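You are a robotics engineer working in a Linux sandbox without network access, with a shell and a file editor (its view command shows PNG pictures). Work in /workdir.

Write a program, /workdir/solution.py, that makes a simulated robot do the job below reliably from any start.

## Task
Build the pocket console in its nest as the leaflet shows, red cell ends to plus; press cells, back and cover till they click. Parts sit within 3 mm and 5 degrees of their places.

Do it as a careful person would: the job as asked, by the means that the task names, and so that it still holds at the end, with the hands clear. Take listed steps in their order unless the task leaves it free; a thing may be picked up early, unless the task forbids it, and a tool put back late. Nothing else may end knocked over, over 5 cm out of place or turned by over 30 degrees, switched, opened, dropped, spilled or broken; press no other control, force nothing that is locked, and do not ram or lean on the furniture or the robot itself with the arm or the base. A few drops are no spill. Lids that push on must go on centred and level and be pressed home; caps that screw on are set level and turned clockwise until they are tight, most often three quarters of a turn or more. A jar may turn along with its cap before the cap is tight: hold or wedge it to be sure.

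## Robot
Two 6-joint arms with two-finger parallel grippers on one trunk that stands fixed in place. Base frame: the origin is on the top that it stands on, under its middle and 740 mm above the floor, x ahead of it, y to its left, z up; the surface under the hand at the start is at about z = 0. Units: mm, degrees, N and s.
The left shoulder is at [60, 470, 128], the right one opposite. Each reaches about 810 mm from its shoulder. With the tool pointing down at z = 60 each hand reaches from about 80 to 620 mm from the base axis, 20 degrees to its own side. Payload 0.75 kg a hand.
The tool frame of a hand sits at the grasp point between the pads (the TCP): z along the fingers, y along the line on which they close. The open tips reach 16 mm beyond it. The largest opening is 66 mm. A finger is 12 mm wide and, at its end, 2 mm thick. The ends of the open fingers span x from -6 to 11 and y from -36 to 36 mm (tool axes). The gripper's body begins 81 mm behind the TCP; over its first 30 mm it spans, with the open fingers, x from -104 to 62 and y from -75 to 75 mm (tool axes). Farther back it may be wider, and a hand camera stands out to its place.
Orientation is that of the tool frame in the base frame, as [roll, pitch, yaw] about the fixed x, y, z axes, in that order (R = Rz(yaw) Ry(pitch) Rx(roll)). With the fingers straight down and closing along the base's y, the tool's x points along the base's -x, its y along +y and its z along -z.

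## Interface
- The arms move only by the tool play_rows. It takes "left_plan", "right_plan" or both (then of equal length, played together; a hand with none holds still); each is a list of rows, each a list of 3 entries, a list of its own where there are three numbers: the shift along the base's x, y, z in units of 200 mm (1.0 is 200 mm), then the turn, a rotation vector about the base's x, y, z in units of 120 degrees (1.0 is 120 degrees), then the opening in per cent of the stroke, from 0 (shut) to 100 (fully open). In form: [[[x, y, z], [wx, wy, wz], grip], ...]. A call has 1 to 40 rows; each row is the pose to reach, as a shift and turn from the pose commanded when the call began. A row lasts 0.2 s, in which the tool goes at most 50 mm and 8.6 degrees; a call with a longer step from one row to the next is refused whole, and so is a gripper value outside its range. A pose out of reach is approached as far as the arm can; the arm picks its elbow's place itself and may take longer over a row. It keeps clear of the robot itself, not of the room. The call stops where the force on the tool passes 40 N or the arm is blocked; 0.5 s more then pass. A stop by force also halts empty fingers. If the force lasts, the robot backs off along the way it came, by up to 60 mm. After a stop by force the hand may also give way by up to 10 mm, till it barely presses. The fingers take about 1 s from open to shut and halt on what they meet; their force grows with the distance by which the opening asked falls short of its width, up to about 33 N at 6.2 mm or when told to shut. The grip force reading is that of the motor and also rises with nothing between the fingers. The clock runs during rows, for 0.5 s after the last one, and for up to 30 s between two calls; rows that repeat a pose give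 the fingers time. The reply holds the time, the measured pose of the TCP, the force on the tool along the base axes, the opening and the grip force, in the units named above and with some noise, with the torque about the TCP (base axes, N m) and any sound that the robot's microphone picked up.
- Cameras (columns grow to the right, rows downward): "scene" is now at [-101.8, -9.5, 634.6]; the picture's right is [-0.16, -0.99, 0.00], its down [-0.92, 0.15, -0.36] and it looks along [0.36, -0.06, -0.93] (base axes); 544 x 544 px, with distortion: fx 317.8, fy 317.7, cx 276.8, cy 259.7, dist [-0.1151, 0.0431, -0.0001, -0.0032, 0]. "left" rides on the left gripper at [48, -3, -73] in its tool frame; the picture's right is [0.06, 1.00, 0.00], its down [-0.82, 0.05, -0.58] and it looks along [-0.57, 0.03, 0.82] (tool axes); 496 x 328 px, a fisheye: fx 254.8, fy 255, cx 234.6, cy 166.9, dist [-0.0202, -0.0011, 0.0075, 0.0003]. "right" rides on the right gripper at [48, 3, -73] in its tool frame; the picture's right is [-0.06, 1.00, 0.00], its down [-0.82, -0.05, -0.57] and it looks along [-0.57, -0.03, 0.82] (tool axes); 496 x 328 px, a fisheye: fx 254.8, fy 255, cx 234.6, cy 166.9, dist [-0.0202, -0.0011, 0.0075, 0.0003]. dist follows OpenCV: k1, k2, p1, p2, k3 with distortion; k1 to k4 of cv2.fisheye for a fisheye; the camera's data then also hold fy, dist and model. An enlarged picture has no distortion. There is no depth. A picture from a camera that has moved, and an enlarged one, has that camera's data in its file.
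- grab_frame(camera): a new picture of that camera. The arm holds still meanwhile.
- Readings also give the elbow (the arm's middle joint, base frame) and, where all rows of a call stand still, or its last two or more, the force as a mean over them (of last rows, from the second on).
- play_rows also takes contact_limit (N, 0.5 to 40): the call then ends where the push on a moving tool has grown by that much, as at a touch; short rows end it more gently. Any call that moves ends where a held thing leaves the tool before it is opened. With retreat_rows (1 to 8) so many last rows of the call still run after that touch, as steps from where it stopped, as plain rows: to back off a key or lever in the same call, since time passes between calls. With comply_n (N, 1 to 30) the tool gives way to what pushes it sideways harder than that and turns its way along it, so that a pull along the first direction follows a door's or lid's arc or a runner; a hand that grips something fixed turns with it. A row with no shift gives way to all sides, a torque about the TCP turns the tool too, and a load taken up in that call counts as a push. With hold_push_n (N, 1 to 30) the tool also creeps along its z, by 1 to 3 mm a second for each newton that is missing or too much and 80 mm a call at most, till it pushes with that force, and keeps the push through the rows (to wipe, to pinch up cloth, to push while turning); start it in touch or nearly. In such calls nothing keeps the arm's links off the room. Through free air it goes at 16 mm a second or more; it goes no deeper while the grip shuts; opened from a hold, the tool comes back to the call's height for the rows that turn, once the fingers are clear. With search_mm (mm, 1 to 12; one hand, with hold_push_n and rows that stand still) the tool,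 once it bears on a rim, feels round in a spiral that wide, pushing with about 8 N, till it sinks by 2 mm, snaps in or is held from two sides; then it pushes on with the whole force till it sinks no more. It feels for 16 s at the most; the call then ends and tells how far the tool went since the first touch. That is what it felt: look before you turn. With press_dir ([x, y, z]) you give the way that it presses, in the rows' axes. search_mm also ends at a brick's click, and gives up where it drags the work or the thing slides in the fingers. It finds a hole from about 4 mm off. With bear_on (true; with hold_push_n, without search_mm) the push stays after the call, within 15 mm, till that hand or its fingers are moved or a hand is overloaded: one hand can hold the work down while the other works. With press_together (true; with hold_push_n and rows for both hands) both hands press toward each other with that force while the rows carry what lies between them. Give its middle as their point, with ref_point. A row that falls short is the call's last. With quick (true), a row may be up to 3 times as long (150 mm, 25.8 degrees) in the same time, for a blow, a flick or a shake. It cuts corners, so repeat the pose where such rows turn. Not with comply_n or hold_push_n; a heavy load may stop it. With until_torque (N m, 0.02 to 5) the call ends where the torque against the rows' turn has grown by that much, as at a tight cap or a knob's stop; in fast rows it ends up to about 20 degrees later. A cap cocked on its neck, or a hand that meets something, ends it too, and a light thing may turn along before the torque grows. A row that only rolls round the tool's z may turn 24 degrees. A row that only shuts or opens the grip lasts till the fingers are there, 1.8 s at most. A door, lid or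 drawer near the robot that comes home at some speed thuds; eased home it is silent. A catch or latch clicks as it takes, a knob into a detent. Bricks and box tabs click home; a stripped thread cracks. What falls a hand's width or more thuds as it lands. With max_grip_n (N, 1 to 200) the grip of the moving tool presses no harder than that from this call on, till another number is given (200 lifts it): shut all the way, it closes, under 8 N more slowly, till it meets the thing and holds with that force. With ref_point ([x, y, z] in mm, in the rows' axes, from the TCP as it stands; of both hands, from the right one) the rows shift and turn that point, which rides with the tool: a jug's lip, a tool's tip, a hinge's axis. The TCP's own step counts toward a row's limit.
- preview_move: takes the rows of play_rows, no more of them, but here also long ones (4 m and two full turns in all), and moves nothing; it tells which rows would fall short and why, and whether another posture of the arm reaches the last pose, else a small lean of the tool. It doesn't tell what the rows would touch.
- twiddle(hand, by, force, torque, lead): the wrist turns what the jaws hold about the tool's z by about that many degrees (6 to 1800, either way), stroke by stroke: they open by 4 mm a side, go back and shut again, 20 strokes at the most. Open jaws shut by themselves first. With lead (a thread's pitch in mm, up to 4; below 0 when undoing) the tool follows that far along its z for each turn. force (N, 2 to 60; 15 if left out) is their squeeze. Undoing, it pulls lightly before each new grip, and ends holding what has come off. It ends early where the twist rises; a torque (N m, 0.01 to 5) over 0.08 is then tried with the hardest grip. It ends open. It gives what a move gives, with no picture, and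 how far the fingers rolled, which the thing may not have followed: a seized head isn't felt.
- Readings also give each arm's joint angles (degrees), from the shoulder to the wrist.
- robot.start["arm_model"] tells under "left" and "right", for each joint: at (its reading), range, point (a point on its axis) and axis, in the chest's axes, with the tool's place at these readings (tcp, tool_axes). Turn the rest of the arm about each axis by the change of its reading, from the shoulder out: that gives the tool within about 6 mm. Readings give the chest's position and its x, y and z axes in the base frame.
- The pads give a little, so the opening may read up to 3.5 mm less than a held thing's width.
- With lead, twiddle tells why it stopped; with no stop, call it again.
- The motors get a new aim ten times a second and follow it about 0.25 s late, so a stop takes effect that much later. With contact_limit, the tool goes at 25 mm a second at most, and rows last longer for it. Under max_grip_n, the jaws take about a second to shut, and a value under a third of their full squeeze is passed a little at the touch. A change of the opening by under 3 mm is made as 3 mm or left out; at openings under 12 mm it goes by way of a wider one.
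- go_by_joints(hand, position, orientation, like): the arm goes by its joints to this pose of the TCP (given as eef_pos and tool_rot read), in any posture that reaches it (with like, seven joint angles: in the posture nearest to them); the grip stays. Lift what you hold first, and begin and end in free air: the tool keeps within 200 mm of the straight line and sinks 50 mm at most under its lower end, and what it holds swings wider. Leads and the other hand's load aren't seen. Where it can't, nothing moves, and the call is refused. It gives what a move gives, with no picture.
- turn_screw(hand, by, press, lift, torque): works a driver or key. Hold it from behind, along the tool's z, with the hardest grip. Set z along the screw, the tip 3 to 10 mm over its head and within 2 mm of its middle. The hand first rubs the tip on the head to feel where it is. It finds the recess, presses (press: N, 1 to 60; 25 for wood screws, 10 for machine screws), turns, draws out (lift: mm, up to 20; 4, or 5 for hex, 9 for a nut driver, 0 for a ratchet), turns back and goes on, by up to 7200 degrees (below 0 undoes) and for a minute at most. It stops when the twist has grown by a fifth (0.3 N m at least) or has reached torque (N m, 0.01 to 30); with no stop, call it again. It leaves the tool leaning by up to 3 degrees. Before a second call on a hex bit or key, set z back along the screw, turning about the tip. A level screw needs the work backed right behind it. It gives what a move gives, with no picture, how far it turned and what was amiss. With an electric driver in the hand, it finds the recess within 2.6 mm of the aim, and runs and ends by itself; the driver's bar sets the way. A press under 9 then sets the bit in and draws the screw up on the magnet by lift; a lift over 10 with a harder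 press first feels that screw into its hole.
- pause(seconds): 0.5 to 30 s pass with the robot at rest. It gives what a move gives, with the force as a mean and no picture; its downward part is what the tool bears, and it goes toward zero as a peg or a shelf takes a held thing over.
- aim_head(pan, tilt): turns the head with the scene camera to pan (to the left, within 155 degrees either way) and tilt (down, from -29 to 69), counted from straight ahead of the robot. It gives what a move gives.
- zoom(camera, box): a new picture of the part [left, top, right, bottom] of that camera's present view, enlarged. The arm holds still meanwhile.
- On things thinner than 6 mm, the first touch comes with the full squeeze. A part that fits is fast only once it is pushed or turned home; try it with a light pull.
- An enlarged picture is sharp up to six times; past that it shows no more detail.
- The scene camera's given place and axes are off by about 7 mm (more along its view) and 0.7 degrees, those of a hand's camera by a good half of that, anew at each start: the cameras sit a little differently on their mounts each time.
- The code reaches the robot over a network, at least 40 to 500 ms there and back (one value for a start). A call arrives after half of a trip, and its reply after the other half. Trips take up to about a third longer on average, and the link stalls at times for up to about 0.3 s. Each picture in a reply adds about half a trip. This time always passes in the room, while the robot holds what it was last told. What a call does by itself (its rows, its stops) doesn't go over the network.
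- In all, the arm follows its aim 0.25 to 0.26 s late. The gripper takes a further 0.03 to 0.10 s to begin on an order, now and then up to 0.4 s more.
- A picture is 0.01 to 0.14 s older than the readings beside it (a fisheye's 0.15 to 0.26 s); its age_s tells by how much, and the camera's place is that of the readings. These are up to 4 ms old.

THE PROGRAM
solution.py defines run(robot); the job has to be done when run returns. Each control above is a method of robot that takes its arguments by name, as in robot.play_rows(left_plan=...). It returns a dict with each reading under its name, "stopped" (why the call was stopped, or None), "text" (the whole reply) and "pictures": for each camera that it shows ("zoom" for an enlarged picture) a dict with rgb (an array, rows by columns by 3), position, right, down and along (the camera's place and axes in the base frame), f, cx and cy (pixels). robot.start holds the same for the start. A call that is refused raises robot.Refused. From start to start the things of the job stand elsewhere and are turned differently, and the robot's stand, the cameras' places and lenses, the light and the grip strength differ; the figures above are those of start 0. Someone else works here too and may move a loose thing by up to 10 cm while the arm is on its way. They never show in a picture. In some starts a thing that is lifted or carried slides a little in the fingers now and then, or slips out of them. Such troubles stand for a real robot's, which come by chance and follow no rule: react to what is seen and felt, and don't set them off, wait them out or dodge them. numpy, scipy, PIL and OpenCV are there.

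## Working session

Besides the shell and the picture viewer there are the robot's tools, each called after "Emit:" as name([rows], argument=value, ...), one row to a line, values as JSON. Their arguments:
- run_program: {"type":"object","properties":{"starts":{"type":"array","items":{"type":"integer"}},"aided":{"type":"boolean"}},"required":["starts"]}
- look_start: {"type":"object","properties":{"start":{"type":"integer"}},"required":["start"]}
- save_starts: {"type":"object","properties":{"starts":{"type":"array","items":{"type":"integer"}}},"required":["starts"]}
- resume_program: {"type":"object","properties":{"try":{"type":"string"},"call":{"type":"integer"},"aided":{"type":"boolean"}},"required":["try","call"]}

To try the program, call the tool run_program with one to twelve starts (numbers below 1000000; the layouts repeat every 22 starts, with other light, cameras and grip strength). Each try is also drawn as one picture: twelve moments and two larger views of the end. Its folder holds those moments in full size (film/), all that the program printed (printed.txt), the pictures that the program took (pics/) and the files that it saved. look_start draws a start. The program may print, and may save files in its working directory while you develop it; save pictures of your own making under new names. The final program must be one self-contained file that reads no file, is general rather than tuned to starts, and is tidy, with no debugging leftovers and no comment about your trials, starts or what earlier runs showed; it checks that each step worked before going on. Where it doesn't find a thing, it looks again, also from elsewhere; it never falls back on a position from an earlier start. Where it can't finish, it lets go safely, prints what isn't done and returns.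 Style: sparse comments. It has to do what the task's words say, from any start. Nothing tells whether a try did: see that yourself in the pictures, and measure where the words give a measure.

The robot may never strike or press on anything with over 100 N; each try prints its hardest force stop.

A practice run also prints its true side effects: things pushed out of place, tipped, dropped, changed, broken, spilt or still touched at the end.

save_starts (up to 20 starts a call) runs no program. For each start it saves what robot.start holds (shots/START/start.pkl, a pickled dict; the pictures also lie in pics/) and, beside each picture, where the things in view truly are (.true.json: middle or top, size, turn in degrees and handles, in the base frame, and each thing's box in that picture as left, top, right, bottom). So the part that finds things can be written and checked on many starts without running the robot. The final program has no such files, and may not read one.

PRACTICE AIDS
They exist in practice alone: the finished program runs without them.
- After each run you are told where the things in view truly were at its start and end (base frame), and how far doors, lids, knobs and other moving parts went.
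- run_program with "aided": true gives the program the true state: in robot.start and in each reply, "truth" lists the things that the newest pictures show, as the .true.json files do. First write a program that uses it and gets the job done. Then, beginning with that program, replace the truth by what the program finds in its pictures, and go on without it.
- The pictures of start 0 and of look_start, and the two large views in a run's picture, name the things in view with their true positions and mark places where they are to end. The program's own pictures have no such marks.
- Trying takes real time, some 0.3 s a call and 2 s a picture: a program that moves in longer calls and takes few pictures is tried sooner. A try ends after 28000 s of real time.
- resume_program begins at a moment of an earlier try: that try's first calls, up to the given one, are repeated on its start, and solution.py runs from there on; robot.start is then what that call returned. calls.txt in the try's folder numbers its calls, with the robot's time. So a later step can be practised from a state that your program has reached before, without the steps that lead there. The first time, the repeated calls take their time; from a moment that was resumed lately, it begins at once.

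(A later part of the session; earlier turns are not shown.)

```bash
cd /workdir; cat src/f_arm.py
```

```text
# ---------------------------------------------------------------- the arms

class Trouble(Exception):
    """A step did not work out."""


class NoWay(Trouble):
    """A move was not begun, because it cannot be made."""


TIP = pose([3.7, 0, 15.3], rot([0, 0.4, 0]))


def approach(hand):
    """The way in which a hand comes up to its work."""
    return hand[:3, 2] if slant(hand) > 28 else np.array([0, 0, -1.0])


class Calibration:
    """Kalman filter for the errors of the arms and the head, and for where the fixtures stand."""

    def __init__(self):
        self.x, self.P, self.slots = np.zeros(0), np.zeros((0, 0)), {}

    def enter(self, key, value, spread):
        if key not in self.slots:
            self.slots[key] = slice(len(self.x), len(self.x) + len(value))
            self.x, self.P = np.r_[self.x, value], block_diag(self.P, np.eye(len(value)))
        slot = self.slots[key]
        self.P[slot], self.P[:, slot] = 0, 0
        self.x[slot], self.P[slot, slot] = value, np.diag(np.square(spread))

    def of(self, key):
        return self.x[self.slots[key]]

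    def miss(self, eye, fixture, seen, centre, x):
        """How far the fixture's place is from where the eye saw it, and how that changes with the estimate."""
        def at(x):
            return gap(eye.posed(x[self.slots[eye]]) @ seen @ centre, fixture.posed(x[self.slots[fixture]]) @ centre)

        r, J = at(x), np.zeros((6, len(x)))
        for k in np.r_[self.slots[eye], self.slots[fixture]]:
            J[:, k] = (at(x + 0.01 * (np.arange(len(x)) == k)) - r) / 0.01
        return r, J

    def doubt(self, eye, fixture):
        J = self.miss(eye, fixture, inv(eye.T) @ fixture.T, np.eye(4), self.x)[1]
        return np.sqrt(np.trace((J @ self.P @ J.T)[:3, :3]))

    def observe(self, eye, fixture, found):
        """Takes in a fit of a fixture; what the errors do not explain becomes the eye's trim for that place."""
        seen, centre = inv(eye.T) @ found.T, shift(*apply(inv(found.T), found.centre))
        slot, x, eye.trim = self.slots[fixture], self.x, np.zeros(3)
        self.P[slot, slot] += np.diag(np.square([0.15, 0.15, 0.02, 0.05]))
        noise = 2 * found.doubt + np.diag(np.square([0.3, 0.3, 0.3, 0.12, 0.12, 0.12]))
        for _ in range(2):
            r, J = self.miss(eye, fixture, seen, centre, x)
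            r = r + J @ (self.x - x)
            S = J @ self.P @ J.T + noise
            surprise = r @ np.linalg.solve(S, r)
            gain = self.P @ J.T @ np.linalg.inv(S + noise * max(0.0, surprise / 12 - 1))
            x = self.x - gain @ r
        self.x, self.P = x, self.P - gain @ J @ self.P
        eye.trim = np.linalg.solve(np.eye(3) + found.doubt[:3, :3] / 0.8 ** 2, self.miss(eye, fixture, seen, centre, x)[0][:3])


class Eye:
    """Something that carries a camera."""

    def __init__(self, robot, name, calibration, picture):
        self.robot, self.name, self.calibration = robot, name, calibration
        self.lens, self.camera, self.trim = View(picture), np.eye(4), np.zeros(3)

    @property
    def T(self):
        return self.posed(self.calibration.of(self))

    def picture(self, point=None, radius=0.0):
        """The whole picture, or an enlarged one of a ball round a point."""
        self.settle()
        if point is None:
            return self.placed(View(self.robot.grab_frame(camera=self.name)["pictures"][self.name]))
        lens = self.lens
        lens.T = self.T @ self.camera
        half = np.clip(radius * scale(lens, point), lens.size[0] / 12, lens.size.min() / 2 - 1)
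        u, v = np.clip(lens.project(point), half, lens.size - half)
        reply = self.robot.zoom(camera=self.name, box=[float(e) for e in (u - half, v - half, u + half, v + half)])
        return self.placed(View(reply["pictures"]["zoom"]))

    def settle(self):
        """Waits till the camera has come to rest."""


class Head(Eye):
    def __init__(self, robot, calibration):
        super().__init__(robot, "scene", calibration, robot.start["pictures"]["scene"])
        self.pan = None
        self.aim(0)

    def aim(self, pan):
        if pan != self.pan:
            self.robot.aim_head(pan=pan, tilt=68)
            self.pan, self.mount = pan, View(self.robot.grab_frame(camera="scene")["pictures"]["scene"]).T
            self.calibration.enter(self, np.zeros(6), [7, 7, 9, 0.7, 0.7, 0.7])

    def posed(self, errors):
        return shift(*self.trim) @ nudge(self.mount, errors)

    def placed(self, view):
        view.T, view.own = self.T, []
        return view


class Play:
    """A cloud of guesses at each joint's dead band, narrowed by how the joints answer small commands."""

    BAND = np.array([0.28, 1.05, 0.5, 0.14, 0.25, 0.15])
    CREEP = np.array([0.085, 0.03, 0.1, 0.2, 0.12, 0.2])
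    random = np.random.default_rng(0)

    def __init__(self, middle, turning):
        self.turning = turning
        self.middle = middle + self.scatter([0.035, 0.1, 0.07, 0.04, 0.07, 0.07], 0.13)
        self.band = self.BAND * (1 + self.scatter([0.2, 0.08, 0.15, 0.2, 0.25, 0.2], 0))

    def scatter(self, each, turned):
        noise = self.random.normal(size=(200, 9))
        return noise[:, :6] * each + turned * noise[:, 6:] @ self.turning.T

    def motion(self, lag):
        beyond = lag[..., None, :] - self.middle
        return beyond - (1 - self.CREEP) * np.clip(beyond, -self.band, self.band)

    def learn(self, lag, moved):
        guessed = self.motion(lag) + self.scatter(0.035, 0.035)
        state = np.c_[self.middle, self.band]
        a, b = state - state.mean(0), guessed - guessed.mean(0)
        state += (moved - guessed) @ np.linalg.solve(b.T @ b, b.T @ a)
        self.middle, self.band = state[:, :6] + self.scatter(0.04, 0.045), np.maximum(state[:, 6:], 0.04)

    def best(self, lag, coupling, slopes, goal):
        """The change of the first three joints' commands that comes nearest to a goal for slopes @ motion."""
        wanted = np.linalg.solve(slopes[:3] @ coupling, goal[:3])
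        mean, spread = (self.middle.mean(0) - lag)[:3] + wanted, np.diag((self.BAND[:3] + np.abs(wanted) / 2) ** 2)
        for _ in range(6):
            tries = self.random.multivariate_normal(mean, spread, 100)
            misses = self.motion(lag + tries @ coupling.T) @ slopes.T - goal
            cost = np.sum(misses.mean(1) ** 2 + 0.4 * misses.var(1), 1) + 0.1 * np.sum(tries ** 2, 1)
            best = tries[np.argsort(cost)[:12]]
            mean, spread = best[:4].mean(0), 1.5 * np.cov(best.T)
        return best[0]


class Arm(Eye):
    """Moves one hand in the calibrated frame, making up for each joint's sag and friction."""

    FRICTION = np.array([0.2, 1.0, 0.38, 0.08, 0.12, 0.12])
    STIFFNESS = np.array([130.0, 130.0, 227.0, 78.0, 100.0, 20.0])
    HULL = np.array([ball for s in SIGNS for ball in ((-4, s * 35, -46, 141), (-13, s * 34, -109, 168))])

    def __init__(self, robot, name, calibration, tray):
        start = robot.start
        super().__init__(robot, name, calibration, start["pictures"][name])
        chest = pose(start["chest position"], Rotation.from_matrix(np.array(start["chest axes"]).T).as_matrix())
        self.chain = Chain(start["arm_model"][name], chest)
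        self.base, self.tray = self.chain.point[1], tray
        self.stand_by = shift(205, np.sign(self.base[1]) * 330, 170) @ DOWN
        calibration.enter(self, np.zeros(12), [0.8, 0.6, 0.4, 3, 3, 3, 0.4, 0.4, 0.6, 0.25, 0.25, 0.25])
        self.play, self.lost, self.calibrated, self.clicked = None, True, False, False
        self.read(start)
        self.camera = inv(self.tool @ TIP) @ self.lens.T
        self.command, self.opening, self.squeeze, self.load = self.tool, 66, 15.0, None

    def read(self, reply):
        name = self.name
        self.tool = pose(reply[name + "_eef_pos"],
                         Rotation.from_euler("xyz", reply[name + "_tool_rot"], degrees=True).as_matrix())
        self.q = self.chain.ik(self.tool, np.array(reply[name + "_joint angles"])[self.chain.live])
        self.width, self.still = reply[name + "_grip_width"], False
        self.clicked |= any(sound in str(reply.get("heard")) for sound in ("click", "snap"))

    def settle(self):
        for _ in range(3):
            if not self.still:
                before = self.T
                self.send([self.command])
                self.still = np.linalg.norm(gap(before, self.T)[:3]) < 0.35

    def placed(self, view):
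        view.T, view.own = self.T @ self.camera, [(jaws(round(2 * self.width) / 2), self.T)]
        return view

    def errors(self, errors=None):
        errors = self.calibration.of(self) if errors is None else errors
        return errors[:6], TIP @ nudge(np.eye(4), errors[6:])

    def posed(self, errors=None, q=None):
        offsets, tip = self.errors(errors)
        return shift(*self.trim) @ self.chain.fk((self.q if q is None else q) + offsets) @ tip

    def solve(self, T, near=None, margin=8):
        """Joint readings that put the hand at T with the wrist unflipped, or None."""
        offsets, tip = self.errors()
        tool = shift(*-self.trim) @ T @ inv(tip)
        if near is None:
            out = tool[:3, 3] - 220 * tool[:3, 2] - self.base
            waist = self.chain.at[0] + self.chain.axis[0, 2] * wrap(np.degrees(
                np.arctan2(out[1], out[0]) - np.arctan2(*(self.chain.point[4] - self.base)[1::-1])))
            near = np.array([waist, 0.0, 110.0, 0.0, 70.0, 0.0])
            axis = self.chain.forward(near)[1][3:, 5]
            level = between(tool[:3, 2], self.chain.fk(near)[:3, 2]) @ tool[:3, :3]
            near[5] = rotvec(level @ self.chain.fk(near)[:3, :3].T) @ axis
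        q = self.chain.ik(tool, near + offsets)
        if np.abs(gap(self.chain.fk(q), tool)).max() > 0.01:
            return None
        q = wrap(q - offsets)
        within = np.all((q > self.chain.range[:, 0] + margin) & (q < self.chain.range[:, 1] - margin))
        return q if within and abs(q[3]) < 110 - 2 * margin and min(q[2], q[4]) > 6 + 2 * margin else None

    def above(self, T, height):
        """The pose that much higher, set more upright where the arm's reach asks for it."""
        upright = pose(T[:3, 3], between(T[:3, 2], [0, 0, -1.0]) @ T[:3, :3])
        poses = [shift(z=height) @ blend(T, upright, s) for s in (0, 0.3, 0.6, 1)]
        return next((P for P in poses if self.solve(P, margin=3) is not None), poses[0])

    def joints(self, T, near=None):
        q = self.solve(T, near, margin=2)
        if q is None:
            raise NoWay(f"the {self.name} arm cannot reach {np.round(T[:3, 3])}")
        return q

    def route(self, poses, q=None):
        """Joint readings through the poses that keep the fingertips on straight lines."""
        path = [self.q if q is None else q]
        for T in poses:
            a = path[-1]
            b = self.joints(T, a if np.linalg.norm(gap(self.posed(q=a), T)[3:]) < 30 else None)
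            A, B = (apply(self.chain.fk(end), TIP[:3, 3]) for end in (a, b))
            length = np.linalg.norm(B - A)
            steps = np.linspace(0, 1, 2 + int(max(length / (14 if self.load else 30), np.abs(b - a).max() / 7)))
            for s in np.r_[steps[1:-1], 0.15 * steps[-2] + 0.85]:
                q = a + s * (b - a)
                on_line = pose(A + s * (B - A), (self.chain.fk(q) @ TIP)[:3, :3])
                path.append(self.chain.ik(on_line @ inv(TIP), q))
            path.append(b)
        return path[1:]

    def batches(self, poses):
        """Cuts commanded poses into the rows of calls."""
        steps, start, last = [], self.command, self.command
        for T in poses:
            d = gap(last, T)
            n = int(max(np.linalg.norm(d[:3]) / 48, np.linalg.norm(d[3:]) / 8.4)) + 1
            steps, last = steps + [blend(last, T, (i + 1) / n) for i in range(n)], T
        while steps:
            rows = []
            while steps and len(rows) < 40 and not (rows and np.linalg.norm(rows[-1][1]) > 1.37):
                last = steps.pop(0)
                d = gap(start, last)
                rows.append([(d[:3] / 200).tolist(), (d[3:] / 120).tolist(), self.opening / 0.66])
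            start = last
            yield {self.name + "_plan": rows}, last

    def lead(self, q):
        """By how much the joints' commands exceed their readings when friction bears none of the arm's weight."""
        reach = np.linalg.norm((self.chain.fk(q)[:3, 3] - self.base)[:2])
        return np.array([0, -0.5 - 0.0017 * reach, -0.3, 0, 0.02, 0])

    def at_rest(self, q):
        return self.chain.fk(q + self.lead(q))

    def send(self, poses):
        for plan, self.command in self.batches(poses):
            reply = self.robot.play_rows(max_grip_n=self.squeeze, **plan)
            self.read(reply)
            if reply["stopped"]:
                self.command, self.lost, self.play = self.tool, True, None
                raise Trouble(f"the {self.name} arm was stopped: {reply['stopped']}")

    def leeway(self, q):
        """About how far the hand keeps from where the robot will not let it go, next to its own foot."""
        away = apply(self.chain.fk(q) @ TIP, self.HULL[:, :3]) - [*self.base[:2], 30]
        away[:, 2] = np.maximum(away[:, 2], 0)
        return np.min(np.linalg.norm(away, axis=1) - self.HULL[:, 3])

    def can_follow(self, path):
        """Asks the robot whether its own body is out of the way along these readings, and just beside them."""
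        rows, turned = [], np.zeros(3)
        for q in path[::-1 - len(path) // 40][::-1]:
            T = self.at_rest(q)
            margin = np.r_[3 * unit((self.base - T[:3, 3])[:2]), -2] * min(1.0, np.abs(q - self.q).max() / 30)
            d = gap(self.command, shift(*margin) @ T)
            turned = min(d[3:], d[3:] - 360 * unit(d[3:]), key=lambda same: np.linalg.norm(same - turned))
            rows.append([(d[:3] / 200).tolist(), (turned / 120).tolist(), self.opening / 0.66])
        return "fall short" not in self.robot.preview_move(**{self.name + "_plan": rows})["text"]

    def keep_up(self, aim):
        if np.abs(self.q - aim).max() > 4:
            self.command, self.lost = self.at_rest(self.q), True
            raise Trouble(f"the {self.name} arm fell short")

    def regain(self):
        """Commands the present pose outright, in free air, so that the command is known again."""
        T = self.at_rest(self.q)
        like = np.zeros(7)
        like[self.chain.live] = self.q
        self.read(self.robot.go_by_joints(hand=self.name, position=T[:3, 3].tolist(), like=like.tolist(),
                                          orientation=Rotation.from_matrix(T[:3, :3]).as_euler("xyz", True).tolist()))
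        self.command, self.lost, self.play = T, False, None

    def follow(self, path):
        """Goes along joint readings, leaning into each joint's friction on the way and easing off at the end."""
        aims, way, last = [], np.zeros(6), self.q
        for q in path:
            way = np.where(np.abs(q - last) > 0.012, np.sign(q - last), way)
            aims.append(self.chain.fk(q + self.lead(q) + way * self.FRICTION))
            last = q
        self.play = None
        self.send(aims + aims[-1:] + [self.chain.fk(last + self.lead(last) + way * self.FRICTION * [0, 0.6, 0, 0, 0, 0])])
        self.keep_up(last)

    def move(self, *poses):
        self.follow(self.route(poses))

    def slopes(self):
        """The fingertips' motion for each joint."""
        tool, J = self.chain.forward(self.q)
        J[:3] += np.radians(np.cross(J[3:].T, tool[:3, :3] @ TIP[:3, 3]).T)
        return J

    def wind(self, force):
        """How far the joints' commands must lead for the fingertips to exert a force."""
        return np.degrees(np.degrees(force @ self.slopes()[:3])) / 1000 / self.STIFFNESS

    def left(self, T):
        """The shift of the load, or of the empty fingertips, that is left till the hand is at T."""
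        point = self.load.local if self.load else np.eye(4)
        return gap(self.T @ point, T @ point)[:3]

    def align(self, T, within):
        """Turns the hand like T; the robot follows turns only to some tenths of a degree."""
        for _ in range(5):
            miss = gap(self.T, T)[3:]
            if abs(miss[2]) < within and np.linalg.norm(miss[:2]) < within + 0.6:
                return
            self.play = None
            self.send([nudge(self.command @ TIP, np.r_[np.zeros(3), miss]) @ inv(TIP)] * 2)
            self.keep_up(self.chain.ik(self.command, self.q))

    def step(self, move, T, force=np.zeros(3), least=-np.inf):
        """Shifts the fingertips a little, turned like T; learns from it if they made the least share of the move."""
        before, slopes, wind = self.q, self.slopes(), self.wind(force)
        aim = self.chain.ik(self.command, before)
        rates = np.linalg.inv(self.chain.forward(aim)[1])
        self.play = self.play or Play(self.lead(before), rates[:, 3:])
        shifting = np.linalg.inv(rates[:3, :3])
        weights = np.r_[1, 1, 0.85, np.full(3, 0.1 + (self.load.shape.size / 200 if self.load else 0))]
        goal = np.r_[move, np.clip(gap(self.T, T)[3:], -1, 1)]
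        change = self.play.best(aim - before - wind, rates[:, :3] @ shifting, weights[:, None] * slopes, weights * goal)
        self.send([shift(*shifting @ change) @ self.command] * 2)
        aim = self.chain.ik(self.command, before) - wind
        self.keep_up(aim - self.lead(before))
        if slopes[:3] @ (self.q - before) @ move / (move @ move + 1e-6) > least:
            self.play.learn(aim - before, self.q - before)

    def creep(self, T, within=(0.4, 0.7), pace=3.0, tries=14):
        """Steps to T through free air, keeping to the line of approach."""
        axis = approach(T)
        for _ in range(tries):
            left = self.left(T)
            along, across = left @ axis, left - (left @ axis) * axis
            if np.linalg.norm(across) < within[0] and abs(along) < within[1]:
                break
            on = np.clip(0.75 * along, -pace, pace) * np.clip(2 - np.linalg.norm(across) / (within[0] + 0.6), 0, 1)
            self.step(np.clip(across, -4, 4) + on * axis, T)

    def guide(self, T, bound=0.0, pace=1.5):
        """Goes to T along the line of approach, unless something stops the hand; gives the way that is left.

        Over the last stretch, as long as bound, it lets itself be led a little to the side.
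        """
        axis = approach(T) * np.sign(self.left(T) @ approach(T))
        force, along = 0.0, self.left(T) @ axis
        while along > 0.4 and force < 2.5:
            across, before = np.clip(self.left(T) - along * axis, -1.2, 1.2), along
            if along < bound:
                across *= max(0.0, 1 - 0.5 / (np.linalg.norm(across) + 1e-6))
            self.step(across + min(along + 0.1, pace) * axis, T, force * axis, 0.2)
            along = self.left(T) @ axis
            force = force + 0.7 if before - along < 0.3 else max(0.0, force - 0.4 * (before - along))
        self.step(np.zeros(3), T, least=np.inf)
        return self.left(T) @ axis

    def push(self, way):
        """Winds the joints up so that the fingertips press that way by some newtons more."""
        aim = self.chain.ik(self.command, self.q)
        self.send([self.chain.fk(aim + self.wind(force * way)) for force in (1.0, 2.0, 3.0)])

    def set_opening(self, width):
        width = int(np.clip(round(width), 0, 66))
        if width != self.opening:
            self.opening = width
            self.send([self.command] * 3)

    def find_fingers(self):
        """Measures how the camera sits on the hand."""
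        views = []
        for width in (66, 24):
            self.set_opening(width)
            tips = [apply(self.T, [0, y, -4]) for y in ((-33, 33) if width > 30 else (0,))]
            views.append([self.picture(tip, 24) for tip in tips])
            for view in views[-1]:
                view.T = self.camera
        spread, guesses = (5, 5, 5, 0.4, 0.4, 0.4), []
        for start in product(range(-6, 7, 3), repeat=3):
            T = fit(views[0], jaws(66), shift(*start), reach=3, spread=spread, prior=np.eye(4), count=100).T
            guesses.append([fit(group, jaws(width), T, reach=1, spread=spread, prior=np.eye(4), centre=np.zeros(3))
                            for group, width in zip(views, (66, 24))])
        fits = max(guesses, key=lambda pair: pair[0].score + pair[1].score)
        if min(found.score for found in fits) < 0.6:
            raise Trouble(f"the {self.name} fingers were not made out")
        weights = [np.linalg.inv(found.doubt) for found in fits]
        mean = np.linalg.solve(sum(weights), sum(w @ gap(np.eye(4), found.T) for w, found in zip(weights, fits)))
        self.camera = inv(nudge(np.eye(4), mean)) @ self.camera
        self.set_opening(66)
```

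```bash
cd /workdir; cat src/i_plan.py src/c_cam.py; cat dev2.py; cat exp/log.py; cat lg.sh sm.sh build.sh
```

```text
# ---------------------------------------------------------------- handling

def cramp(room):
    """A cost that rises as the fingers' room shrinks."""
    return 4.0 / (min(room, 3.0) + 1.2) - 0.95


class Planner(Finder):
    def reachable(self, arm, hand, leeway=10.0):
        readings = [arm.solve(T) for T in (hand, hand @ shift(z=-25))]
        return all(q is not None and arm.leeway(q) > leeway for q in readings)

    def swing(self, arm, hand):
        """A small cost for hands that are tilted, turned far from the arm's own direction, or close to its foot."""
        q = arm.solve(hand)
        return (0.02 * slant(hand) + 0.002 * abs(q[5]) + 0.01 * max(0.0, abs(q[5]) - 140)
                + 0.06 * max(0.0, 15 - arm.leeway(q)))

    def seating(self, arm, part, hold, width):
        """The cost and pose, on its base, of the best way to seat a part that is held so; or None."""
        best, bodies = None, self.bodies(part)
        if abs(hold[0, 3]) > 25 or part.pitch and abs(np.degrees(np.arcsin(hold[0, 2])) - part.pitch) > 7:
            return None
        for spin in np.arange(0, 360, 15 if part.axis == 2 else 360 / part.turns):
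            seat = part.seat @ turn(z=spin)
            hand = shift(z=0.5 + part.drop) @ part.base.T @ seat @ inv(hold)
            if slant(hand) < 29 and self.reachable(arm, hand):
                tight, wide = (self.room_for(hand, round(width) + spare, bodies) for spare in (3, 7))
                cost = self.swing(arm, hand) + cramp(max(tight, -1)) + 0.3 * cramp(max(wide, -0.5))
                if tight > -0.3 and (best is None or cost < best[0]):
                    best = cost, seat
        return best

    def floor_room(self, part, tray):
        """A function that tells how much room a part would have at a spot on a tray's floor."""
        raised = [(shape, T) for shape, T in self.bodies(part)[2:] if shape is not tray.shape]
        raised.append((Shape([solid for solid in tray.shape.solids if solid.middle[2] > 4]), tray.T))
        ball = np.vstack([np.c_[circle(0, 0, part.shape.size + 1, 12), np.full(12, 3.0)], [0, 0, 3]])
        return lambda spot: self.clearance(ball + spot, raised, 8.0)

    def ledges(self, tray, room):
        """Points on the upper edges of a tray's walls and stands that have free floor before them, with the way to it."""
        found = []
        for solid in tray.shape.solids:
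            if 9 < solid.high[0, 2] < 11:
                for a, b in zip(solid.high, np.roll(solid.high, -1, 0)):
                    out, count = unit(np.cross(b - a, [0, 0, 1])), int(np.linalg.norm(b - a) / 15)
                    out *= np.sign(out @ (a - solid.middle))
                    for point in np.linspace(a, b, 2 * count + 1)[1::2]:
                        floor = np.r_[(point + 14 * out)[:2], 4]
                        if np.all(np.abs(floor[:2]) < tray.shape.solids[0].high[:, :2].max(0)) and room(apply(tray.T, floor)) > 2:
                            found.append((apply(tray.T, point), tray.T[:3, :3] @ out))
        return found

    def propped(self, R, point, out):
        """The speaker's pose, on its side, with the magnet's end on a ledge; let go of, it topples onto its face."""
        R = turn(z=np.degrees(np.arctan2(-out[1], -out[0]) - np.arctan2(R[1, 2], R[0, 2]))) @ R
        axis = R[:3, 2]
        end = 8 * axis + 6 * unit(axis * axis[2] - [0, 0, 1])
        return shift(*point - 1.7 * out - end + [0, 0, 1.7 * max(0.0, axis[2])]) @ R

    def resting(self, arm, part, hold, width):
        """The pose in which to let go of a held part on the hand's tray so that it ends most nearly upright; or None."""
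        bodies, tray = self.bodies(part), arm.tray
        if part.home is not None and part.tray is tray:
            home = part.like(tray.T @ part.home, part.T)
            if slant(home @ inv(hold)) < 50 and self.reachable(arm, home @ inv(hold)):
                return home
        room = self.floor_room(part, tray)
        spots = sorted(apply(tray.T, lattice([0, 0, 4.0], (72, 72), 6.0).reshape(-1, 3)),
                       key=lambda spot: 0.02 * np.linalg.norm(spot - tray.T[:3, 3] - [20, 40, 0]) - room(spot))[:3]
        lacking = rotvec(pose(R=between(hold[:3, 2], [0, 0, -1.0])))
        for allowed in (50, 44, 38, 30, 20, 10, 0):
            R = DOWN @ pose(R=rot(lacking * min(1.0, allowed / max(np.linalg.norm(lacking), 1e-6)))) @ pose(R=hold[:3, :3])
            if part.name == "speaker" and 62 < lean(R) < 125:
                poses = [self.propped(R, *ledge) for ledge in self.ledges(tray, room)]
            else:
                low = [*apply(R, part.shape.middle)[:2], apply(R, part.points)[:, 2].min()]
                poses = [shift(*spot) @ turn(z=yaw) @ shift(*np.negative(low)) @ R for spot in spots for yaw in YAWS]
            options = []
            for T in poses:
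                hand = T @ inv(hold)
                if self.reachable(arm, hand):
                    gaps = self.room_for(hand, round(width) + 4, bodies)
                    if gaps > 0.3:
                        options.append((self.swing(arm, hand) + cramp(gaps), T))
            if options:
                return min(options, key=lambda option: option[0])[1]
        return None

    def prospect(self, arm, part, hold, width):
        """What a hold will cost once the part is lifted, and whether the part has to be laid down again."""
        seating = self.seating(arm, part, hold, width)
        if seating or lean(part.T) < 60:
            return (seating[0], False) if seating else (0.0, True)
        rest = self.resting(arm, part, hold, width)
        tilt = 180 if rest is None else lean(rest)
        return 0.06 * tilt + 2 * (tilt > 33), True

    def choose_grasp(self, arm, part):
        """The grip, the hand's pose on the part and the opening that serve best."""
        bodies, options, best = self.bodies(part), [], None
        for rank, grip in enumerate(part.grips):
            for pitch in grip.pitches():
                fingers = apply(grip.hand(grip.sides[0], pitch), hand_points(grip.width + 1.0)[0])
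                if part.shape.clearance(fingers, 1.0) < 0:
                    continue
                amiss = abs(pitch - part.pitch)
                detours = ((amiss > (5 if part.pitch else 27)) + 0.6 * (abs(pitch) > 62) + 0.6 * (abs(pitch) > 92)
                           + grip.endwise + (grip.centre[1] != 0))
                for side in grip.sides:
                    hand = part.T @ grip.hand(side, pitch)
                    if slant(hand) < 52:
                        options.append((0.3 * rank + 0.03 * amiss + 0.02 * slant(hand) + 4 * detours, grip, side, pitch))
        prospects = {}
        for least, grip, side, pitch in sorted(options, key=lambda option: option[0]):
            if best and least + 0.4 > best[0]:
                break
            local = grip.hand(side, pitch)
            hand = part.T @ local
            if not self.reachable(arm, hand, -2):
                continue
            room, spare = max((self.room_for(hand, round(grip.width) + spare, bodies) * spare / 8, spare) for spare in (8, 4))
            if room < -0.8:
                continue
            key = grip, pitch, side if part.axis != 2 else 0
            if key not in prospects:
                prospects[key] = self.prospect(arm, part, inv(local), grip.width)
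            later, detour = prospects[key]
            cost = least + self.swing(arm, hand) - 0.02 * slant(hand) + cramp(room) + later + 4 * (detour and least < 4)
            cost += 8 * (room < -0.3) + sum(np.linalg.norm(gap(hand, other)) < 20 for other in part.misses)
            if (best is None or cost < best[0]) and self.way(arm, hand @ shift(z=-24), hand):
                best = cost, grip, local, round(grip.width) + spare
        if best is None:
            raise Trouble(f"there is no way to take hold of the {part.name}")
        return best[1:]


# ---------------------------------------------------------------- pictures

class View:
    """A picture with its lens; T is the camera's pose in the frame that is worked in."""

    def __init__(self, data):
        self.rgb = np.asarray(data["rgb"])
        self.f = np.array([data["f"], data.get("fy", data["f"])], float)
        self.c = np.array([data["cx"], data["cy"]], float)
        self.k = np.asarray(data["dist"], float) if "dist" in data else None
        self.fisheye = data.get("model") == "fisheye"
        u, _, v = np.linalg.svd(np.array([data["right"], data["down"], data["along"]], float).T)
        self.T = pose(data["position"], u @ v)
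        self.size, self.slopes = np.array(self.rgb.shape[1::-1]), {}

    def pixel(self, local):
        xy = local[..., :2] / np.maximum(local[..., 2:], 1e-3)
        if self.k is not None:
            k, r2 = self.k, np.sum(xy ** 2, -1, keepdims=True) + 1e-12
            if self.fisheye:
                a = np.arctan(np.sqrt(r2))
                xy = xy / np.sqrt(r2) * a * (1 + k[0] * a ** 2 + k[1] * a ** 4 + k[2] * a ** 6 + k[3] * a ** 8)
            else:
                cross = 2 * xy[..., :1] * xy[..., 1:]
                xy = xy * (1 + k[0] * r2 + k[1] * r2 ** 2) + cross * k[[2, 3]] + (r2 + 2 * xy ** 2) * k[[3, 2]]
        return xy * self.f + self.c

    def project(self, points):
        return self.pixel(apply(inv(self.T), points))

    def rays(self, pixels):
        xy = (np.asarray(pixels, float) - self.c) / self.f
        if self.k is not None:
            flat = xy.reshape(-1, 1, 2)
            undo = cv2.fisheye.undistortPoints if self.fisheye else cv2.undistortPoints
            xy = undo(flat, np.eye(3), self.k).reshape(xy.shape)
        return unit(np.concatenate([xy, np.ones_like(xy[..., :1])], -1)) @ self.T[:3, :3].T

    def on_level(self, pixels, z):
        d = self.rays(pixels)
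        return self.T[:3, 3] + d * (z - self.T[2, 3]) / np.minimum(d[..., 2:], -1e-3)

    def inside(self, pixels, margin=0):
        return np.all((pixels >= margin) & (pixels <= self.size - 1 - margin), -1)

    def gradients(self, blur):
        """Colour gradients at a blur, evened out over enlargement and shade."""
        blur = max(blur, np.clip(self.f[0] / 900, 0.9, 2.0))
        if blur not in self.slopes:
            smooth = cv2.GaussianBlur(self.rgb.astype(np.float32), (0, 0), blur)
            gain = blur / 0.9 * np.clip(100 / (smooth.mean(2, keepdims=True) + 1), 1, 3) ** 0.5
            self.slopes[blur] = [cv2.Sobel(smooth, -1, 1 - k, k) / 8 * gain.astype(np.float32) for k in (0, 1)]
        return self.slopes[blur]
import pickle,json,glob,sys,os,time
src=''.join(open(f).read() for f in sorted(glob.glob('/workdir/src/*.py')))
open('/workdir/_all.py','w').write(src)
_d=open('/workdir/dev.py').read()
exec(compile(src,'/workdir/_all.py','exec'))
exec(_d[_d.index('def start(s)'):])
_l=open('/workdir/exp/lib0.py').read(); exec(_l[_l.index('def pack('):_l.index('def jump(')])
np.set_printoptions(precision=2,suppress=True,linewidth=200)
def truth(s):
    th={}
    for f in sorted(glob.glob(f'/workdir/shots/{s}/pics/*.true.json')):
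        for t in json.load(open(f))['things']: th.setdefault((t['name'],tuple(round(c) for c in t.get('centre',[0]))),t)
    return list(th.values())
class Fx: pass
NAMES={'orange key':'round orange keycap','teal key':'round teal keycap','cross key':'cross keycap','speaker':'small speaker'}
PARTS={p.name:p for p in parts_list(Fx(),Fx(),Fx())}
SHAPES={'face':face_shape(),'key tray':key_tray_shape(),'board tray':board_tray_shape(),**{n:p.shape for n,p in PARTS.items()}}
NEST=nest_shape()
def runlog(d):
    d=d if os.path.isdir(d) else '/workdir/runs/'+d
    return pickle.load(open(d+'/log.pkl','rb'))
def getview(L,n):
    d=L['views'][n]; v=View.__new__(View); v.__dict__.update(d); v.slopes={}; v.rgb=cv2.imdecode(d['jpg'],1)[...,::-1].copy()
    v.own=[] if d['eye']=='scene' else [(jaws(round(2*d['width'])/2),d['hand'])]
    return v
def world(v,*without):
    W=getattr(v,'world',{}); return [TABLE,FEET]+([(NEST,W['face'])] if 'face' in W else [])+[(SHAPES[n],T) for n,T in W.items() if n not in without]+v.own
def show(run,ns,names=None,size=300,cols=5,gain=1.3,fits=True,count=250):
    L=runlog(run) if isinstance(run,str) else run; ims=[]
    for n in ns:
        v=getview(L,n); F=[l for l in L['log'] if l['kind']=='fit' and n in l['views'] and l['name'] in SHAPES]
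        k=size/v.size[0]; t=str(n)
        if F and fits:
            f=max(F,key=lambda l:l['score']); im=overlay(v,[(SHAPES[f['name']],f['T'])],world(v,f['name']),k=k,count=count,gain=gain); t+=f" {f['name'][:12]} {f['score']:.2f}"
        else: im=overlay(v,[],k=k,gain=gain)
        ims.append(label(im,t))
    return ims
def out(ims,cols=5):
    if os.path.exists('v/a.png'): os.remove('v/a.png')
    savepng('v/a.png',grid_im(ims,cols))
def trace(run,t0,t1,ref=None):
    L=runlog(run) if isinstance(run,str) else run; R=[l for l in L['log'] if l['kind']=='read' and t0<=l['t']<=t1]
    T0=R[0]['T']; C0=R[0]['cmd']; ref=T0[:3,3] if ref is None else np.array(ref)
    for l in R: print('%.0f'%l['t'],'at',l['T'][:3,3]-ref,'cmd',(l['cmd']@TIP)[:3,3]-(C0@TIP)[:3,3]+T0[:3,3]-ref,'rot',gap(T0,l['T'])[3:].round(1),'f',np.round(l['f']).astype(int),l['w'],l['ff'])
def crop(v,c,r,size=300,gain=1.4):
    c=np.array(c,float); k=size/(2*r); M=np.array([[k,0,size/2-k*c[0]],[0,k,size/2-k*c[1]]]); im=cv2.warpAffine(v.rgb,M,(size,size),flags=cv2.INTER_CUBIC)
    return np.clip(255*(im/255.)**(1/gain),0,255).astype(np.uint8)
def trace2(run,t0,t1,ref,s=0,arm='right'):
    L=runlog(run) if isinstance(run,str) else run; ch=chain(start(s),arm); R=[l for l in L['log'] if l['kind']=='read' and l['arm']==arm and t0<=l['t']<=t1]; T0=R[0]['T']
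    K=np.array([130.,130,227,78,100,20])
    for l in R:
        q=l['q']; T,J=ch.forward(q); J[:3]+=np.radians(np.cross(J[3:].T,T[:3,:3]@TIP[:3,3]).T); r=np.linalg.norm((T[:3,3]-ch.point[1])[:2])
        lag=ch.ik(l['cmd'],q)-q-[0,-.5-.0015*r,-.3,0,.02,0]
        print('%.0f'%l['t'],l['T'][:3,3]-ref,'lag',lag[:5],'rot',gap(T0,l['T'])[3:].round(1),'f',np.round(l['f']).astype(int),l['w'],l['ff'])
def scat(x,y,c,title='',size=350):
    im=np.full((size,size,3),255,np.uint8); x=np.asarray(x,float); y=np.asarray(y,float)
    X=25+(x-x.min())/np.ptp(x)*(size-35); Y=size-25-(y-y.min())/np.ptp(y)*(size-45)
    for a,b,k in zip(X,Y,c): cv2.circle(im,(int(a),int(b)),2,tuple(int(v) for v in k),-1)
    cv2.putText(im,f'{title} x {x.min():.0f}..{x.max():.0f} y {y.min():.0f}..{y.max():.0f}',(3,12),0,.42,(0,0,0)); return im


import pickle, time
LOG=[]; _P=[]; T00=time.time()
def say(*a):
    _P.append(' '.join(str(np.round(x,2)) if isinstance(x,(float,np.ndarray,np.floating)) else str(x) for x in a)); open('say.txt','a').write(_P[-1]+'\n')
np.set_printoptions(precision=2,suppress=True,linewidth=200,legacy="1.25")
NPIC=[0]; VIEWS={}; NOW=[0.0]; BENCH=[None]
_pic=Eye.picture
def _picture(self,point=None,radius=0.0):
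    v=_pic(self,point,radius); NPIC[0]+=1; v.n=NPIC[0]; v.eye=self.name; v.width=getattr(self,'width',0)
    d={k:x for k,x in v.__dict__.items() if k not in('rgb','own','slopes')}; d['hand']=self.T; d['t']=NOW[0]; d['q']=getattr(self,'q',None)
    d['jpg']=cv2.imencode('.jpg',v.rgb[...,::-1],[cv2.IMWRITE_JPEG_QUALITY,96,cv2.IMWRITE_JPEG_SAMPLING_FACTOR,cv2.IMWRITE_JPEG_SAMPLING_FACTOR_444])[1]
    b=BENCH[0]
    if b: d['world']={t.name:t.T for t in b.fixtures+[p for p in b.parts if b.ground(p) is not None]}
    VIEWS[v.n]=d
    return v
Eye.picture=_picture
_read=Arm.read
_se=Arm.settle
def _settle(self):
    T0=self.T; n0=len(LOG); _se(self); d=gap(T0,self.T)
    if np.linalg.norm(d[:3])>0.35: say('     DRIFT',d,len(LOG)-n0)
Arm.settle=_settle
def _rd(self,reply):
    _read(self,reply); NOW[0]=reply['time']; self.reply=reply
    LOG.append(dict(kind='read',arm=self.name,t=reply['time'],q=self.q.copy(),T=self.T if self in self.calibration.slots else None,cmd=getattr(self,'command',None),w=self.width,opening=getattr(self,'opening',66),f=reply[self.name+'_ft_force'],ff=reply[self.name+'_finger_force'],stopped=reply.get('stopped'),truth=reply.get('truth'),
       extra={k:v for k,v in reply.items() if not k.startswith(('stops','left','right','chest','head','pictures','text','truth','time','stopped','arm_model'))}))
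    if LOG[-1]['extra'] or reply.get('stopped'): say('     EXTRA',LOG[-1]['extra'],reply.get('stopped'))
    for line in reply.get('text','').split('\n'):
        if any(w in line.lower() for w in ('click','sound','thud','heard')): say('     TEXT',line)
Arm.read=_rd
import traceback
def _short(x):
    if isinstance(x,Fit): return f'Fit({x.score:.2f},{int(x.count)})'
    if isinstance(x,(Part,Fixture,Eye)): return x.name
    if isinstance(x,np.ndarray) and x.shape==(4,4): return f'<{x[0,3]:.1f} {x[1,3]:.1f} {x[2,3]:.1f} l{lean(x):.0f}>'
    if isinstance(x,np.ndarray): return str(x) if x.size<7 else '..'
    if isinstance(x,(float,np.floating)): return f'{x:.2f}'
    if isinstance(x,(tuple,list)): return '('+' '.join(_short(y) for y in x[:7])+')'
    if isinstance(x,Grip): return f'grip{x.width}/{x.centre[2]}'
    return str(x)[:40]
DEPTH=[0]
def watch(cls,name,args=True):
    f=getattr(cls,name)
    def g(self,*a,**k):
        t0=NOW[0]; n0=len(LOG); DEPTH[0]+=1; r='?'
        try:
            r=f(self,*a,**k); return r
        except Exception as e: r='!! '+str(e); raise
        finally:
            DEPTH[0]-=1; calls=sum(l['kind']=='read' for l in LOG[n0:])
            if name=='fit_in': say('     WALL',round(time.time()-T00),'cpu',round(time.process_time())); dump()
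            say(f'{t0:4.0f}+{NOW[0]-t0:<3.0f}#{NPIC[0]:<3}'+' '*DEPTH[0]+name,*([_short(x) for x in a[:args if args is not True else 9]] if args else []),f'[{calls}]','->',r if isinstance(r,str) else _short(r),*([self.left(a[0]),gap(self.T,a[0])[3:].round(1)] if isinstance(self,Arm) else []))
            LOG.append(dict(kind='call',name=name,t0=t0,t=NOW[0],n0=n0,a=[x for x in a if isinstance(x,np.ndarray)]))
    setattr(cls,name,g)
for n in ('creep','guide','align'): watch(Arm,n,1)
for n in ('take_stock','study','locate','choose_grasp','resting','pick','set_down','seat','let_go','fit_in','attempt','press','recover','look_round','calibrate'): watch(Builder,n,2)
_lih=Builder.look_in_hand
def _look(self,arm):
    L=arm.load.local.copy(); n0=len(LOG); r=_lih(self,arm); m=shift(*arm.load.shape.middle); say('     in hand',f'#{NPIC[0]}',r,[round(l['score'],2) for l in LOG[n0:] if l['kind']=='fit'],gap(L@m,arm.load.local@m),'at',(arm.load.local@m)[:3,3],'hold z',(arm.hold@m)[2,3],'w',arm.width); return r
Builder.look_in_hand=_look
_fit=fit
def fit(views,shape,T,*a,**k):
    F=_fit(views,shape,T,*a,**k); b=BENCH[0]
    name=([t.name for t in [b.face,b.keys,b.boards]+b.parts if t.shape is shape] or ['other'])[0] if b else '?'
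    LOG.append(dict(kind='fit',name=name,views=[getattr(v,'n',0) for v in views],T0=T,T=F.T,score=F.score,count=F.count,t=NOW[0]))
    return F
_obs=Calibration.observe
def _observe(self,eye,fixture,found):
    c=shift(*apply(inv(found.T),found.centre)); d=gap(fixture.T@c,found.T@c); _obs(self,eye,fixture,found)
    say(f'{NOW[0]:4.0f}    #{NPIC[0]:<3}   obs',eye.name,fixture.name,found.score,int(found.count),d,eye.trim)
Calibration.observe=_observe
_bi=Bench.__init__
def _binit(self,robot):
    _bi(self,robot); BENCH[0]=self
Bench.__init__=_binit
def dump(): pickle.dump(dict(log=LOG,views=VIEWS),open('log.pkl','wb'))
_sits=Builder.inspect
def _s(self,arm,part):
    r=_sits(self,arm,part); F=[l for l in LOG if l['kind']=='fit'][-3:]; goal=part.base.T@part.seat; c=shift(*part.shape.middle); miss=gap(goal@c,part.like(part.T,goal)@c)
    say(f'{NOW[0]:4.0f}    #{NPIC[0]:<3}   SITS',part.name,np.round(r,1),miss.round(1),round(max(f['score'] for f in F),2),'C' if arm.clicked else ''); return r
Builder.inspect=_s
_push=Arm.push
def _p(self,way):
    T=self.T; _push(self,way); say('     push',gap(T,self.T),'z',self.T[2,3],'f',np.array(self.reply[self.name+'_ft_force']),self.clicked)
Arm.push=_p
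_cf=Arm.can_follow
def _c(self,path):
    pm=self.robot.preview_move; box=[]
    class R:
        def preview_move(s,**k): r=pm(**k); box.append(r['text']); return r
    robot,self.robot=self.robot,R()
    try: r=_cf(self,path)
    finally: self.robot=robot
    if not r: say('     ORACLE',len(path),round(min(map(self.leeway,path))),self.posed(q=path[-1])[:3,3].round(),box[0][28:130])
    return r
Arm.can_follow=_c
_mv=Arm.move
def _m(self,*poses):
    _mv(self,*poses); LOG.append(dict(kind='move',arm=self.name,t=NOW[0],miss=gap(poses[-1],self.T),T=poses[-1]))
Arm.move=_m
_run=run
def run(robot):
    try: _run(robot)
    except Exception: say(traceback.format_exc()[-1500:]); print('CRASH')
    finally: dump()
#!/bin/sh
# lg.sh run t0 t1 [pattern to drop]
awk -v a=$2 -v b=$3 '{t=$1+0; if ($0 ~ /^ {0,3}[0-9]+[+ ]/) cur=t; if (cur>=a && cur<=b) print}' runs/$1/say.txt | grep -v "${4:-zzzz}" | sed 's/np.float64//g; s/  */ /g' | cut -c1-150
#!/bin/sh
# sm.sh run [t0 t1]: short story of a run
./lg.sh $1 ${2:-0} ${3:-99999} | grep "attempt\|choose_grasp\|SITS\|GAVE\|study\|resting\|TEXT\|Error\|CRASH\|  File" | sed 's/choose_grasp/cg/; s/\[[0-9]*\] -> //; s/right //; s/attempt/att/; s/the left arm was stopped: stopped in row//; s/the right arm was stopped: stopped in row//' | cut -c1-${4:-105}
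#!/bin/sh
cat src/*.py exp/log.py exp/$1.py > ${2:-solution.py}
```

```bash
cd /workdir; ./lg.sh 024_start30 0 330 "ORACLE\|align" | head -90; ls runs/024_start30
```

```text
 10 #2 obs scene face 0.82 346 [-0.84 0.16 -7.94 0.24 -0.33 0.53] [-0.04 0.03 0.13]
 10 #4 obs scene key tray 0.84 375 [-1.84 -0.73 0.67 -0.08 -0.3 -0.56] [0.02 0.01 0.01]
 10 #6 obs scene board tray 0.94 337 [ 0.02 -0.31 0.2 0.21 -0.3 -2.02] [-0.03 -0.03 0.17]
 10 #7 obs scene face 0.84 344 [ 0.05 -0.03 -0.16 0.08 0.08 0.05] [-0. 0. 0.08]
 10 #8 obs scene key tray 0.86 353 [ 0.77 -0.84 -1.5 -0.17 -0.03 0.01] [-0.2 0.19 0.26]
 10 #9 obs scene board tray 0.93 365 [-0.09 0.32 -0.05 0.1 -0.17 -0.02] [-0.04 -0.05 0.13]
 10+0 #9 look_round [0] -> None
 DRIFT [-0.3 -0.1 0.3 -0. -0. -0. ] 2
 34 #16 obs right key tray 0.82 266 [-10.61 -9.1 -7.75 -2.1 2.1 -0.06] [-0.06 -0.02 0.21]
 41 #17 obs right key tray 0.77 316 [ 2.26 10.35 1.4 1. -1.24 -0.23] [ 0.88 -1.4 0.48]
 45 #18 obs right face 0.84 400 [ 6.93 0.68 -0.18 0.53 -2.02 -0.23] [-0.09 -0.57 0.51]
 51 #19 obs right face 0.82 297 [ 0.53 -2.5 1.29 0.44 -0.47 -0.13] [-0.08 0.49 -0.12]
 10+42 #19 calibrate right [13] -> None
 56 #20 obs right key tray 0.74 262 [-1.01 -0.5 -2.42 0.03 -0.38 0.08] [0.14 0.34 1.07]
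 60 #22 obs right key tray 0.76 298 [-0.34 2.46 2.22 0.84 -0.09 0.17] [ 0.07 -0.01 -0.16]
 69 #24 obs right key tray 0.63 305 [-0.95 0.64 0.03 0.65 -0.83 0.12] [ 0.67 -0.12 -0.08]
 10+60 #25 study cross key [ 130.04 -281.19 9.99] [19] -> True
 10+60 #25 locate cross key [19] -> None
 79 #26 obs scene face 0.85 342 [-0.03 0.03 -0.19 0.13 0.08 0.08] [ 0.01 -0.03 0.11]
 79 #27 obs scene key tray 0.92 381 [ 0.26 -0.22 -0.04 -0.14 0.05 -0.11] [-0.11 0.06 0.06]
 79 #28 obs scene board tray 0.92 368 [-0.02 0.1 -0.22 0.16 -0.12 0. ] [-0.04 -0. 0.13]
 69+10 #28 look_round [1] -> None
 84 #32 obs right key tray 0.93 232 [-0.37 -0.57 -0.79 0.76 -0.12 0.18] [0.45 0.18 0.31]
 88 #34 obs right key tray 0.74 185 [ 1.16 0.4 0.38 0.33 -0.1 0.07] [-0.33 -0.1 -0.08]
 98 #36 obs right key tray 0.59 397 [ 1. 0.89 1.72 0.57 1.51 -0.18] [-1. -0.84 -1.36]
 79+19 #37 study orange key [ 96.31 -180.49 8.78] [6] -> True
 69+29 #37 locate orange key [7] -> None
 108 #38 obs scene face 0.82 338 [-0.04 0.02 -0.13 0.05 0.1 0.04] [ 0.02 -0.01 0.1 ]
 108 #39 obs scene key tray 0.93 385 [ 0.27 -0.1 0.08 -0.16 0.11 -0.16] [-0.14 0.02 0. ]
 108 #40 obs scene board tray 0.92 368 [-0.07 -0.02 -0.24 0.18 -0.1 0. ] [-0.03 0.04 0.13]
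 98+10 #40 look_round [1] -> None
 115 #44 obs right key tray 0.83 213 [-1.47 0.21 -1.91 0. -0.36 0.09] [ 0.11 -0.47 0.33]
 122 #46 obs right key tray 0.74 201 [-1.82 -2.42 0.12 0.49 -0.04 0.09] [0.97 1.22 0.12]
 136 #48 obs right key tray 0.93 353 [-1.69 0.94 -0.66 0.45 -0.4 0.1 ] [1.43 0.15 0.48]
 108+28 #49 study teal key [ 70.93 -305.91 8.68] [7] -> True
 98+38 #49 locate teal key [8] -> None
 149 #50 obs scene face 0.84 338 [ 0.02 0.02 -0.05 0.05 0.05 0.06] [-0.01 0.01 0.06]
 149 #51 obs scene key tray 0.93 378 [ 0.69 -0.16 -0.07 -0.16 0.16 -0.06] [-0.33 0.04 -0. ]
 149 #52 obs scene board tray 0.93 365 [-0.29 0.1 -0.29 0.15 -0.13 -0.01] [-0.01 -0.01 0.14]
 136+13 #52 look_round [2] -> None
 154 #56 obs right key tray 0.88 199 [ 1.34 -0.13 -0.29 0.21 -0.37 0.08] [0.12 0.13 0.45]
 158 #58 obs right key tray 0.82 200 [ 1.3 0.47 0.88 0.24 0.2 -0.07] [-0.61 -0.17 -0.35]
 166 #60 obs right key tray 0.9 362 [-1.51 2.03 0.03 0.06 -0.42 0.2 ] [ 0.56 -1.35 -0.27]
 149+18 #61 study speaker [ 131.35 -178.09 8.8 ] [6] -> True
 136+30 #61 locate speaker [8] -> None
 0+166#61 take_stock [46] -> None
 166+0 #61 choose_grasp right speaker [0] -> (grip12/6.7 <0.2 -0.1 5.4 l170> 20)
 176 #62 obs right key tray 0.95 363 [ 0.69 -0.09 -0.1 0.05 -0.54 -0.1 ] [ 0.02 -0.67 -0.05]
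 179+3 #63 creep <131.3 -180.2 17.9 l158> [3] -> None [ 0.37 0.22 -0.57] [-0.5 0.1 -0.4]
 182+8 #63 guide <131.4 -178.0 12.3 l158> [8] -> 2.18 [-0.73 -1.1 -2.18] [-0.4 -0.1 -0.4]
 166+23 #63 pick right speaker [14] -> !! the fingers did not get round the speaker
 166+23 #63 attempt speaker [14] -> !! the fingers did not get round the speaker
 189+2 #63 recover [2] -> None
 196 #64 obs scene face 0.84 343 [ 0.09 -0.06 -0.1 0.11 0.01 0.06] [-0.03 0.03 0.08]
 196 #65 obs scene key tray 0.92 389 [ 0.31 1.09 -0.28 -0.14 0.11 -0.31] [-0.21 -0.57 0.21]
 196 #66 obs scene board tray 0.92 367 [-0.1 -0.53 -0.21 0.17 -0.14 -0.02] [-0.05 0.01 0.19]
 192+4 #66 look_round [1] -> None
 DRIFT [ 0.1 0.33 0.42 0.1 -0.1 -0.01] 2
 203 #67 obs right key tray 0.84 193 [-0.17 0.07 -0.39 0.17 -0.25 -0.1 ] [ 0.15 -0.39 0.22]
 206 #69 obs right key tray 0.84 231 [ 1.38 0.31 0.77 0.19 0.12 -0.19] [-0.69 -0.38 -0.45]
 215 #71 obs right key tray 0.91 357 [-1.16 2.08 -0.21 0.05 -0.3 -0.04] [ 0.31 -1.69 -0.21]
 196+19 #72 study speaker [ 131.66 -176.59 11.22] [8] -> True
 196+19 #72 locate speaker [8] -> None
 215+0 #72 choose_grasp right speaker [0] -> (grip12/6.7 <0.1 -0.2 5.4 l170> 20)
 225 #73 obs right key tray 0.9 246 [ 0.57 -0.69 -0.61 0. -0.31 -0.13] [-0.06 -0.58 0.3 ]
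 226+5 #74 creep <135.3 -179.9 17.5 l163> [5] -> None [-0.52 0.19 0.24] [-0.4 0. -0.4]
 231+7 #74 guide <134.9 -178.1 11.8 l163> [7] -> 2.51 [ 0.15 -0.56 -2.51] [-0.6 0. -0.4]
 215+23 #74 pick right speaker [15] -> !! the fingers did not get round the speaker
 196+42 #74 attempt speaker [23] -> !! the fingers did not get round the speaker
 238+2 #74 recover [2] -> None
 244 #75 obs scene face 0.85 343 [ 0.03 0.01 -0.01 0.04 0. 0.03] [-0.03 -0. 0.07]
 244 #76 obs scene key tray 0.91 371 [-0.02 0.67 -0.29 -0.06 0.1 -0.23] [-0.02 -0.38 0.21]
 244 #77 obs scene board tray 0.92 365 [ 0.1 -0.3 -0.17 0.17 -0.12 -0. ] [-0.06 -0.02 0.17]
 241+3 #77 look_round [1] -> None
 250 #78 obs right key tray 0.85 223 [-0.29 0.16 -0.15 0.13 -0.2 -0.1 ] [ 0.15 -0.41 0.3 ]
 254 #80 obs right key tray 0.86 230 [ 0.95 0.01 0.57 0.1 -0.04 -0.25] [-0.47 -0.23 -0.24]
 263 #82 obs right key tray 0.96 348 [-0.92 1.72 -0.14 0.05 -0.3 -0.05] [ 0.29 -1.23 -0.07]
 244+19 #83 study speaker [ 135.15 -177.03 10.61] [7] -> True
 244+19 #83 locate speaker [7] -> None
 263+0 #83 choose_grasp right speaker [0] -> (grip12/6.7 <0.0 0.0 5.4 l180> 20)
 273 #84 obs right key tray 0.8 292 [ 0.64 -0.86 -0.65 0.11 -0.37 -0.12] [-0.11 -0.22 0.45]
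 274+2 #85 creep <134.6 -181.2 14.3 l179> [2] -> None [-0.49 -0.04 -0.85] [-0.2 -0. -0.1]
 EXTRA {} stopped in row 2 (right hand): the force on the tool passed its limit at 40 N (the readings are from after the stop); the commanded pose is 
 276+2 #85 guide <134.6 -181.2 8.3 l179> [2] -> !! the right arm was stopped: stopped in row 2 (right hand): the force on the tool passed its limit at
 263+16 #85 pick right speaker [7] -> !! the right arm was stopped: stopped in row 2 (right hand): the force on the tool passed its limit at 40 N (the
 244+35 #85 attempt speaker [14] -> !! the right arm was stopped: stopped in row 2 (right hand): the force on the tool passed its limit at 40 N (the r
 279+3 #85 recover [3] -> None
 286 #86 obs scene face 0.85 344 [ 0.01 -0.03 0.02 0.07 -0.01 0.04] [-0.02 0.01 0.05]
 286 #87 obs scene key tray 0.93 389 [-0.18 -0.18 -0.1 -0.11 0.1 -0.15] [0.07 0.09 0.06]
 286 #88 obs scene board tray 0.92 369 [ 0.15 0.16 -0.24 0.13 -0.12 -0.01] [-0.04 -0.02 0.14]
calls.txt
film
film.png
log.pkl
pics
printed.txt
say.txt
solution.py
```

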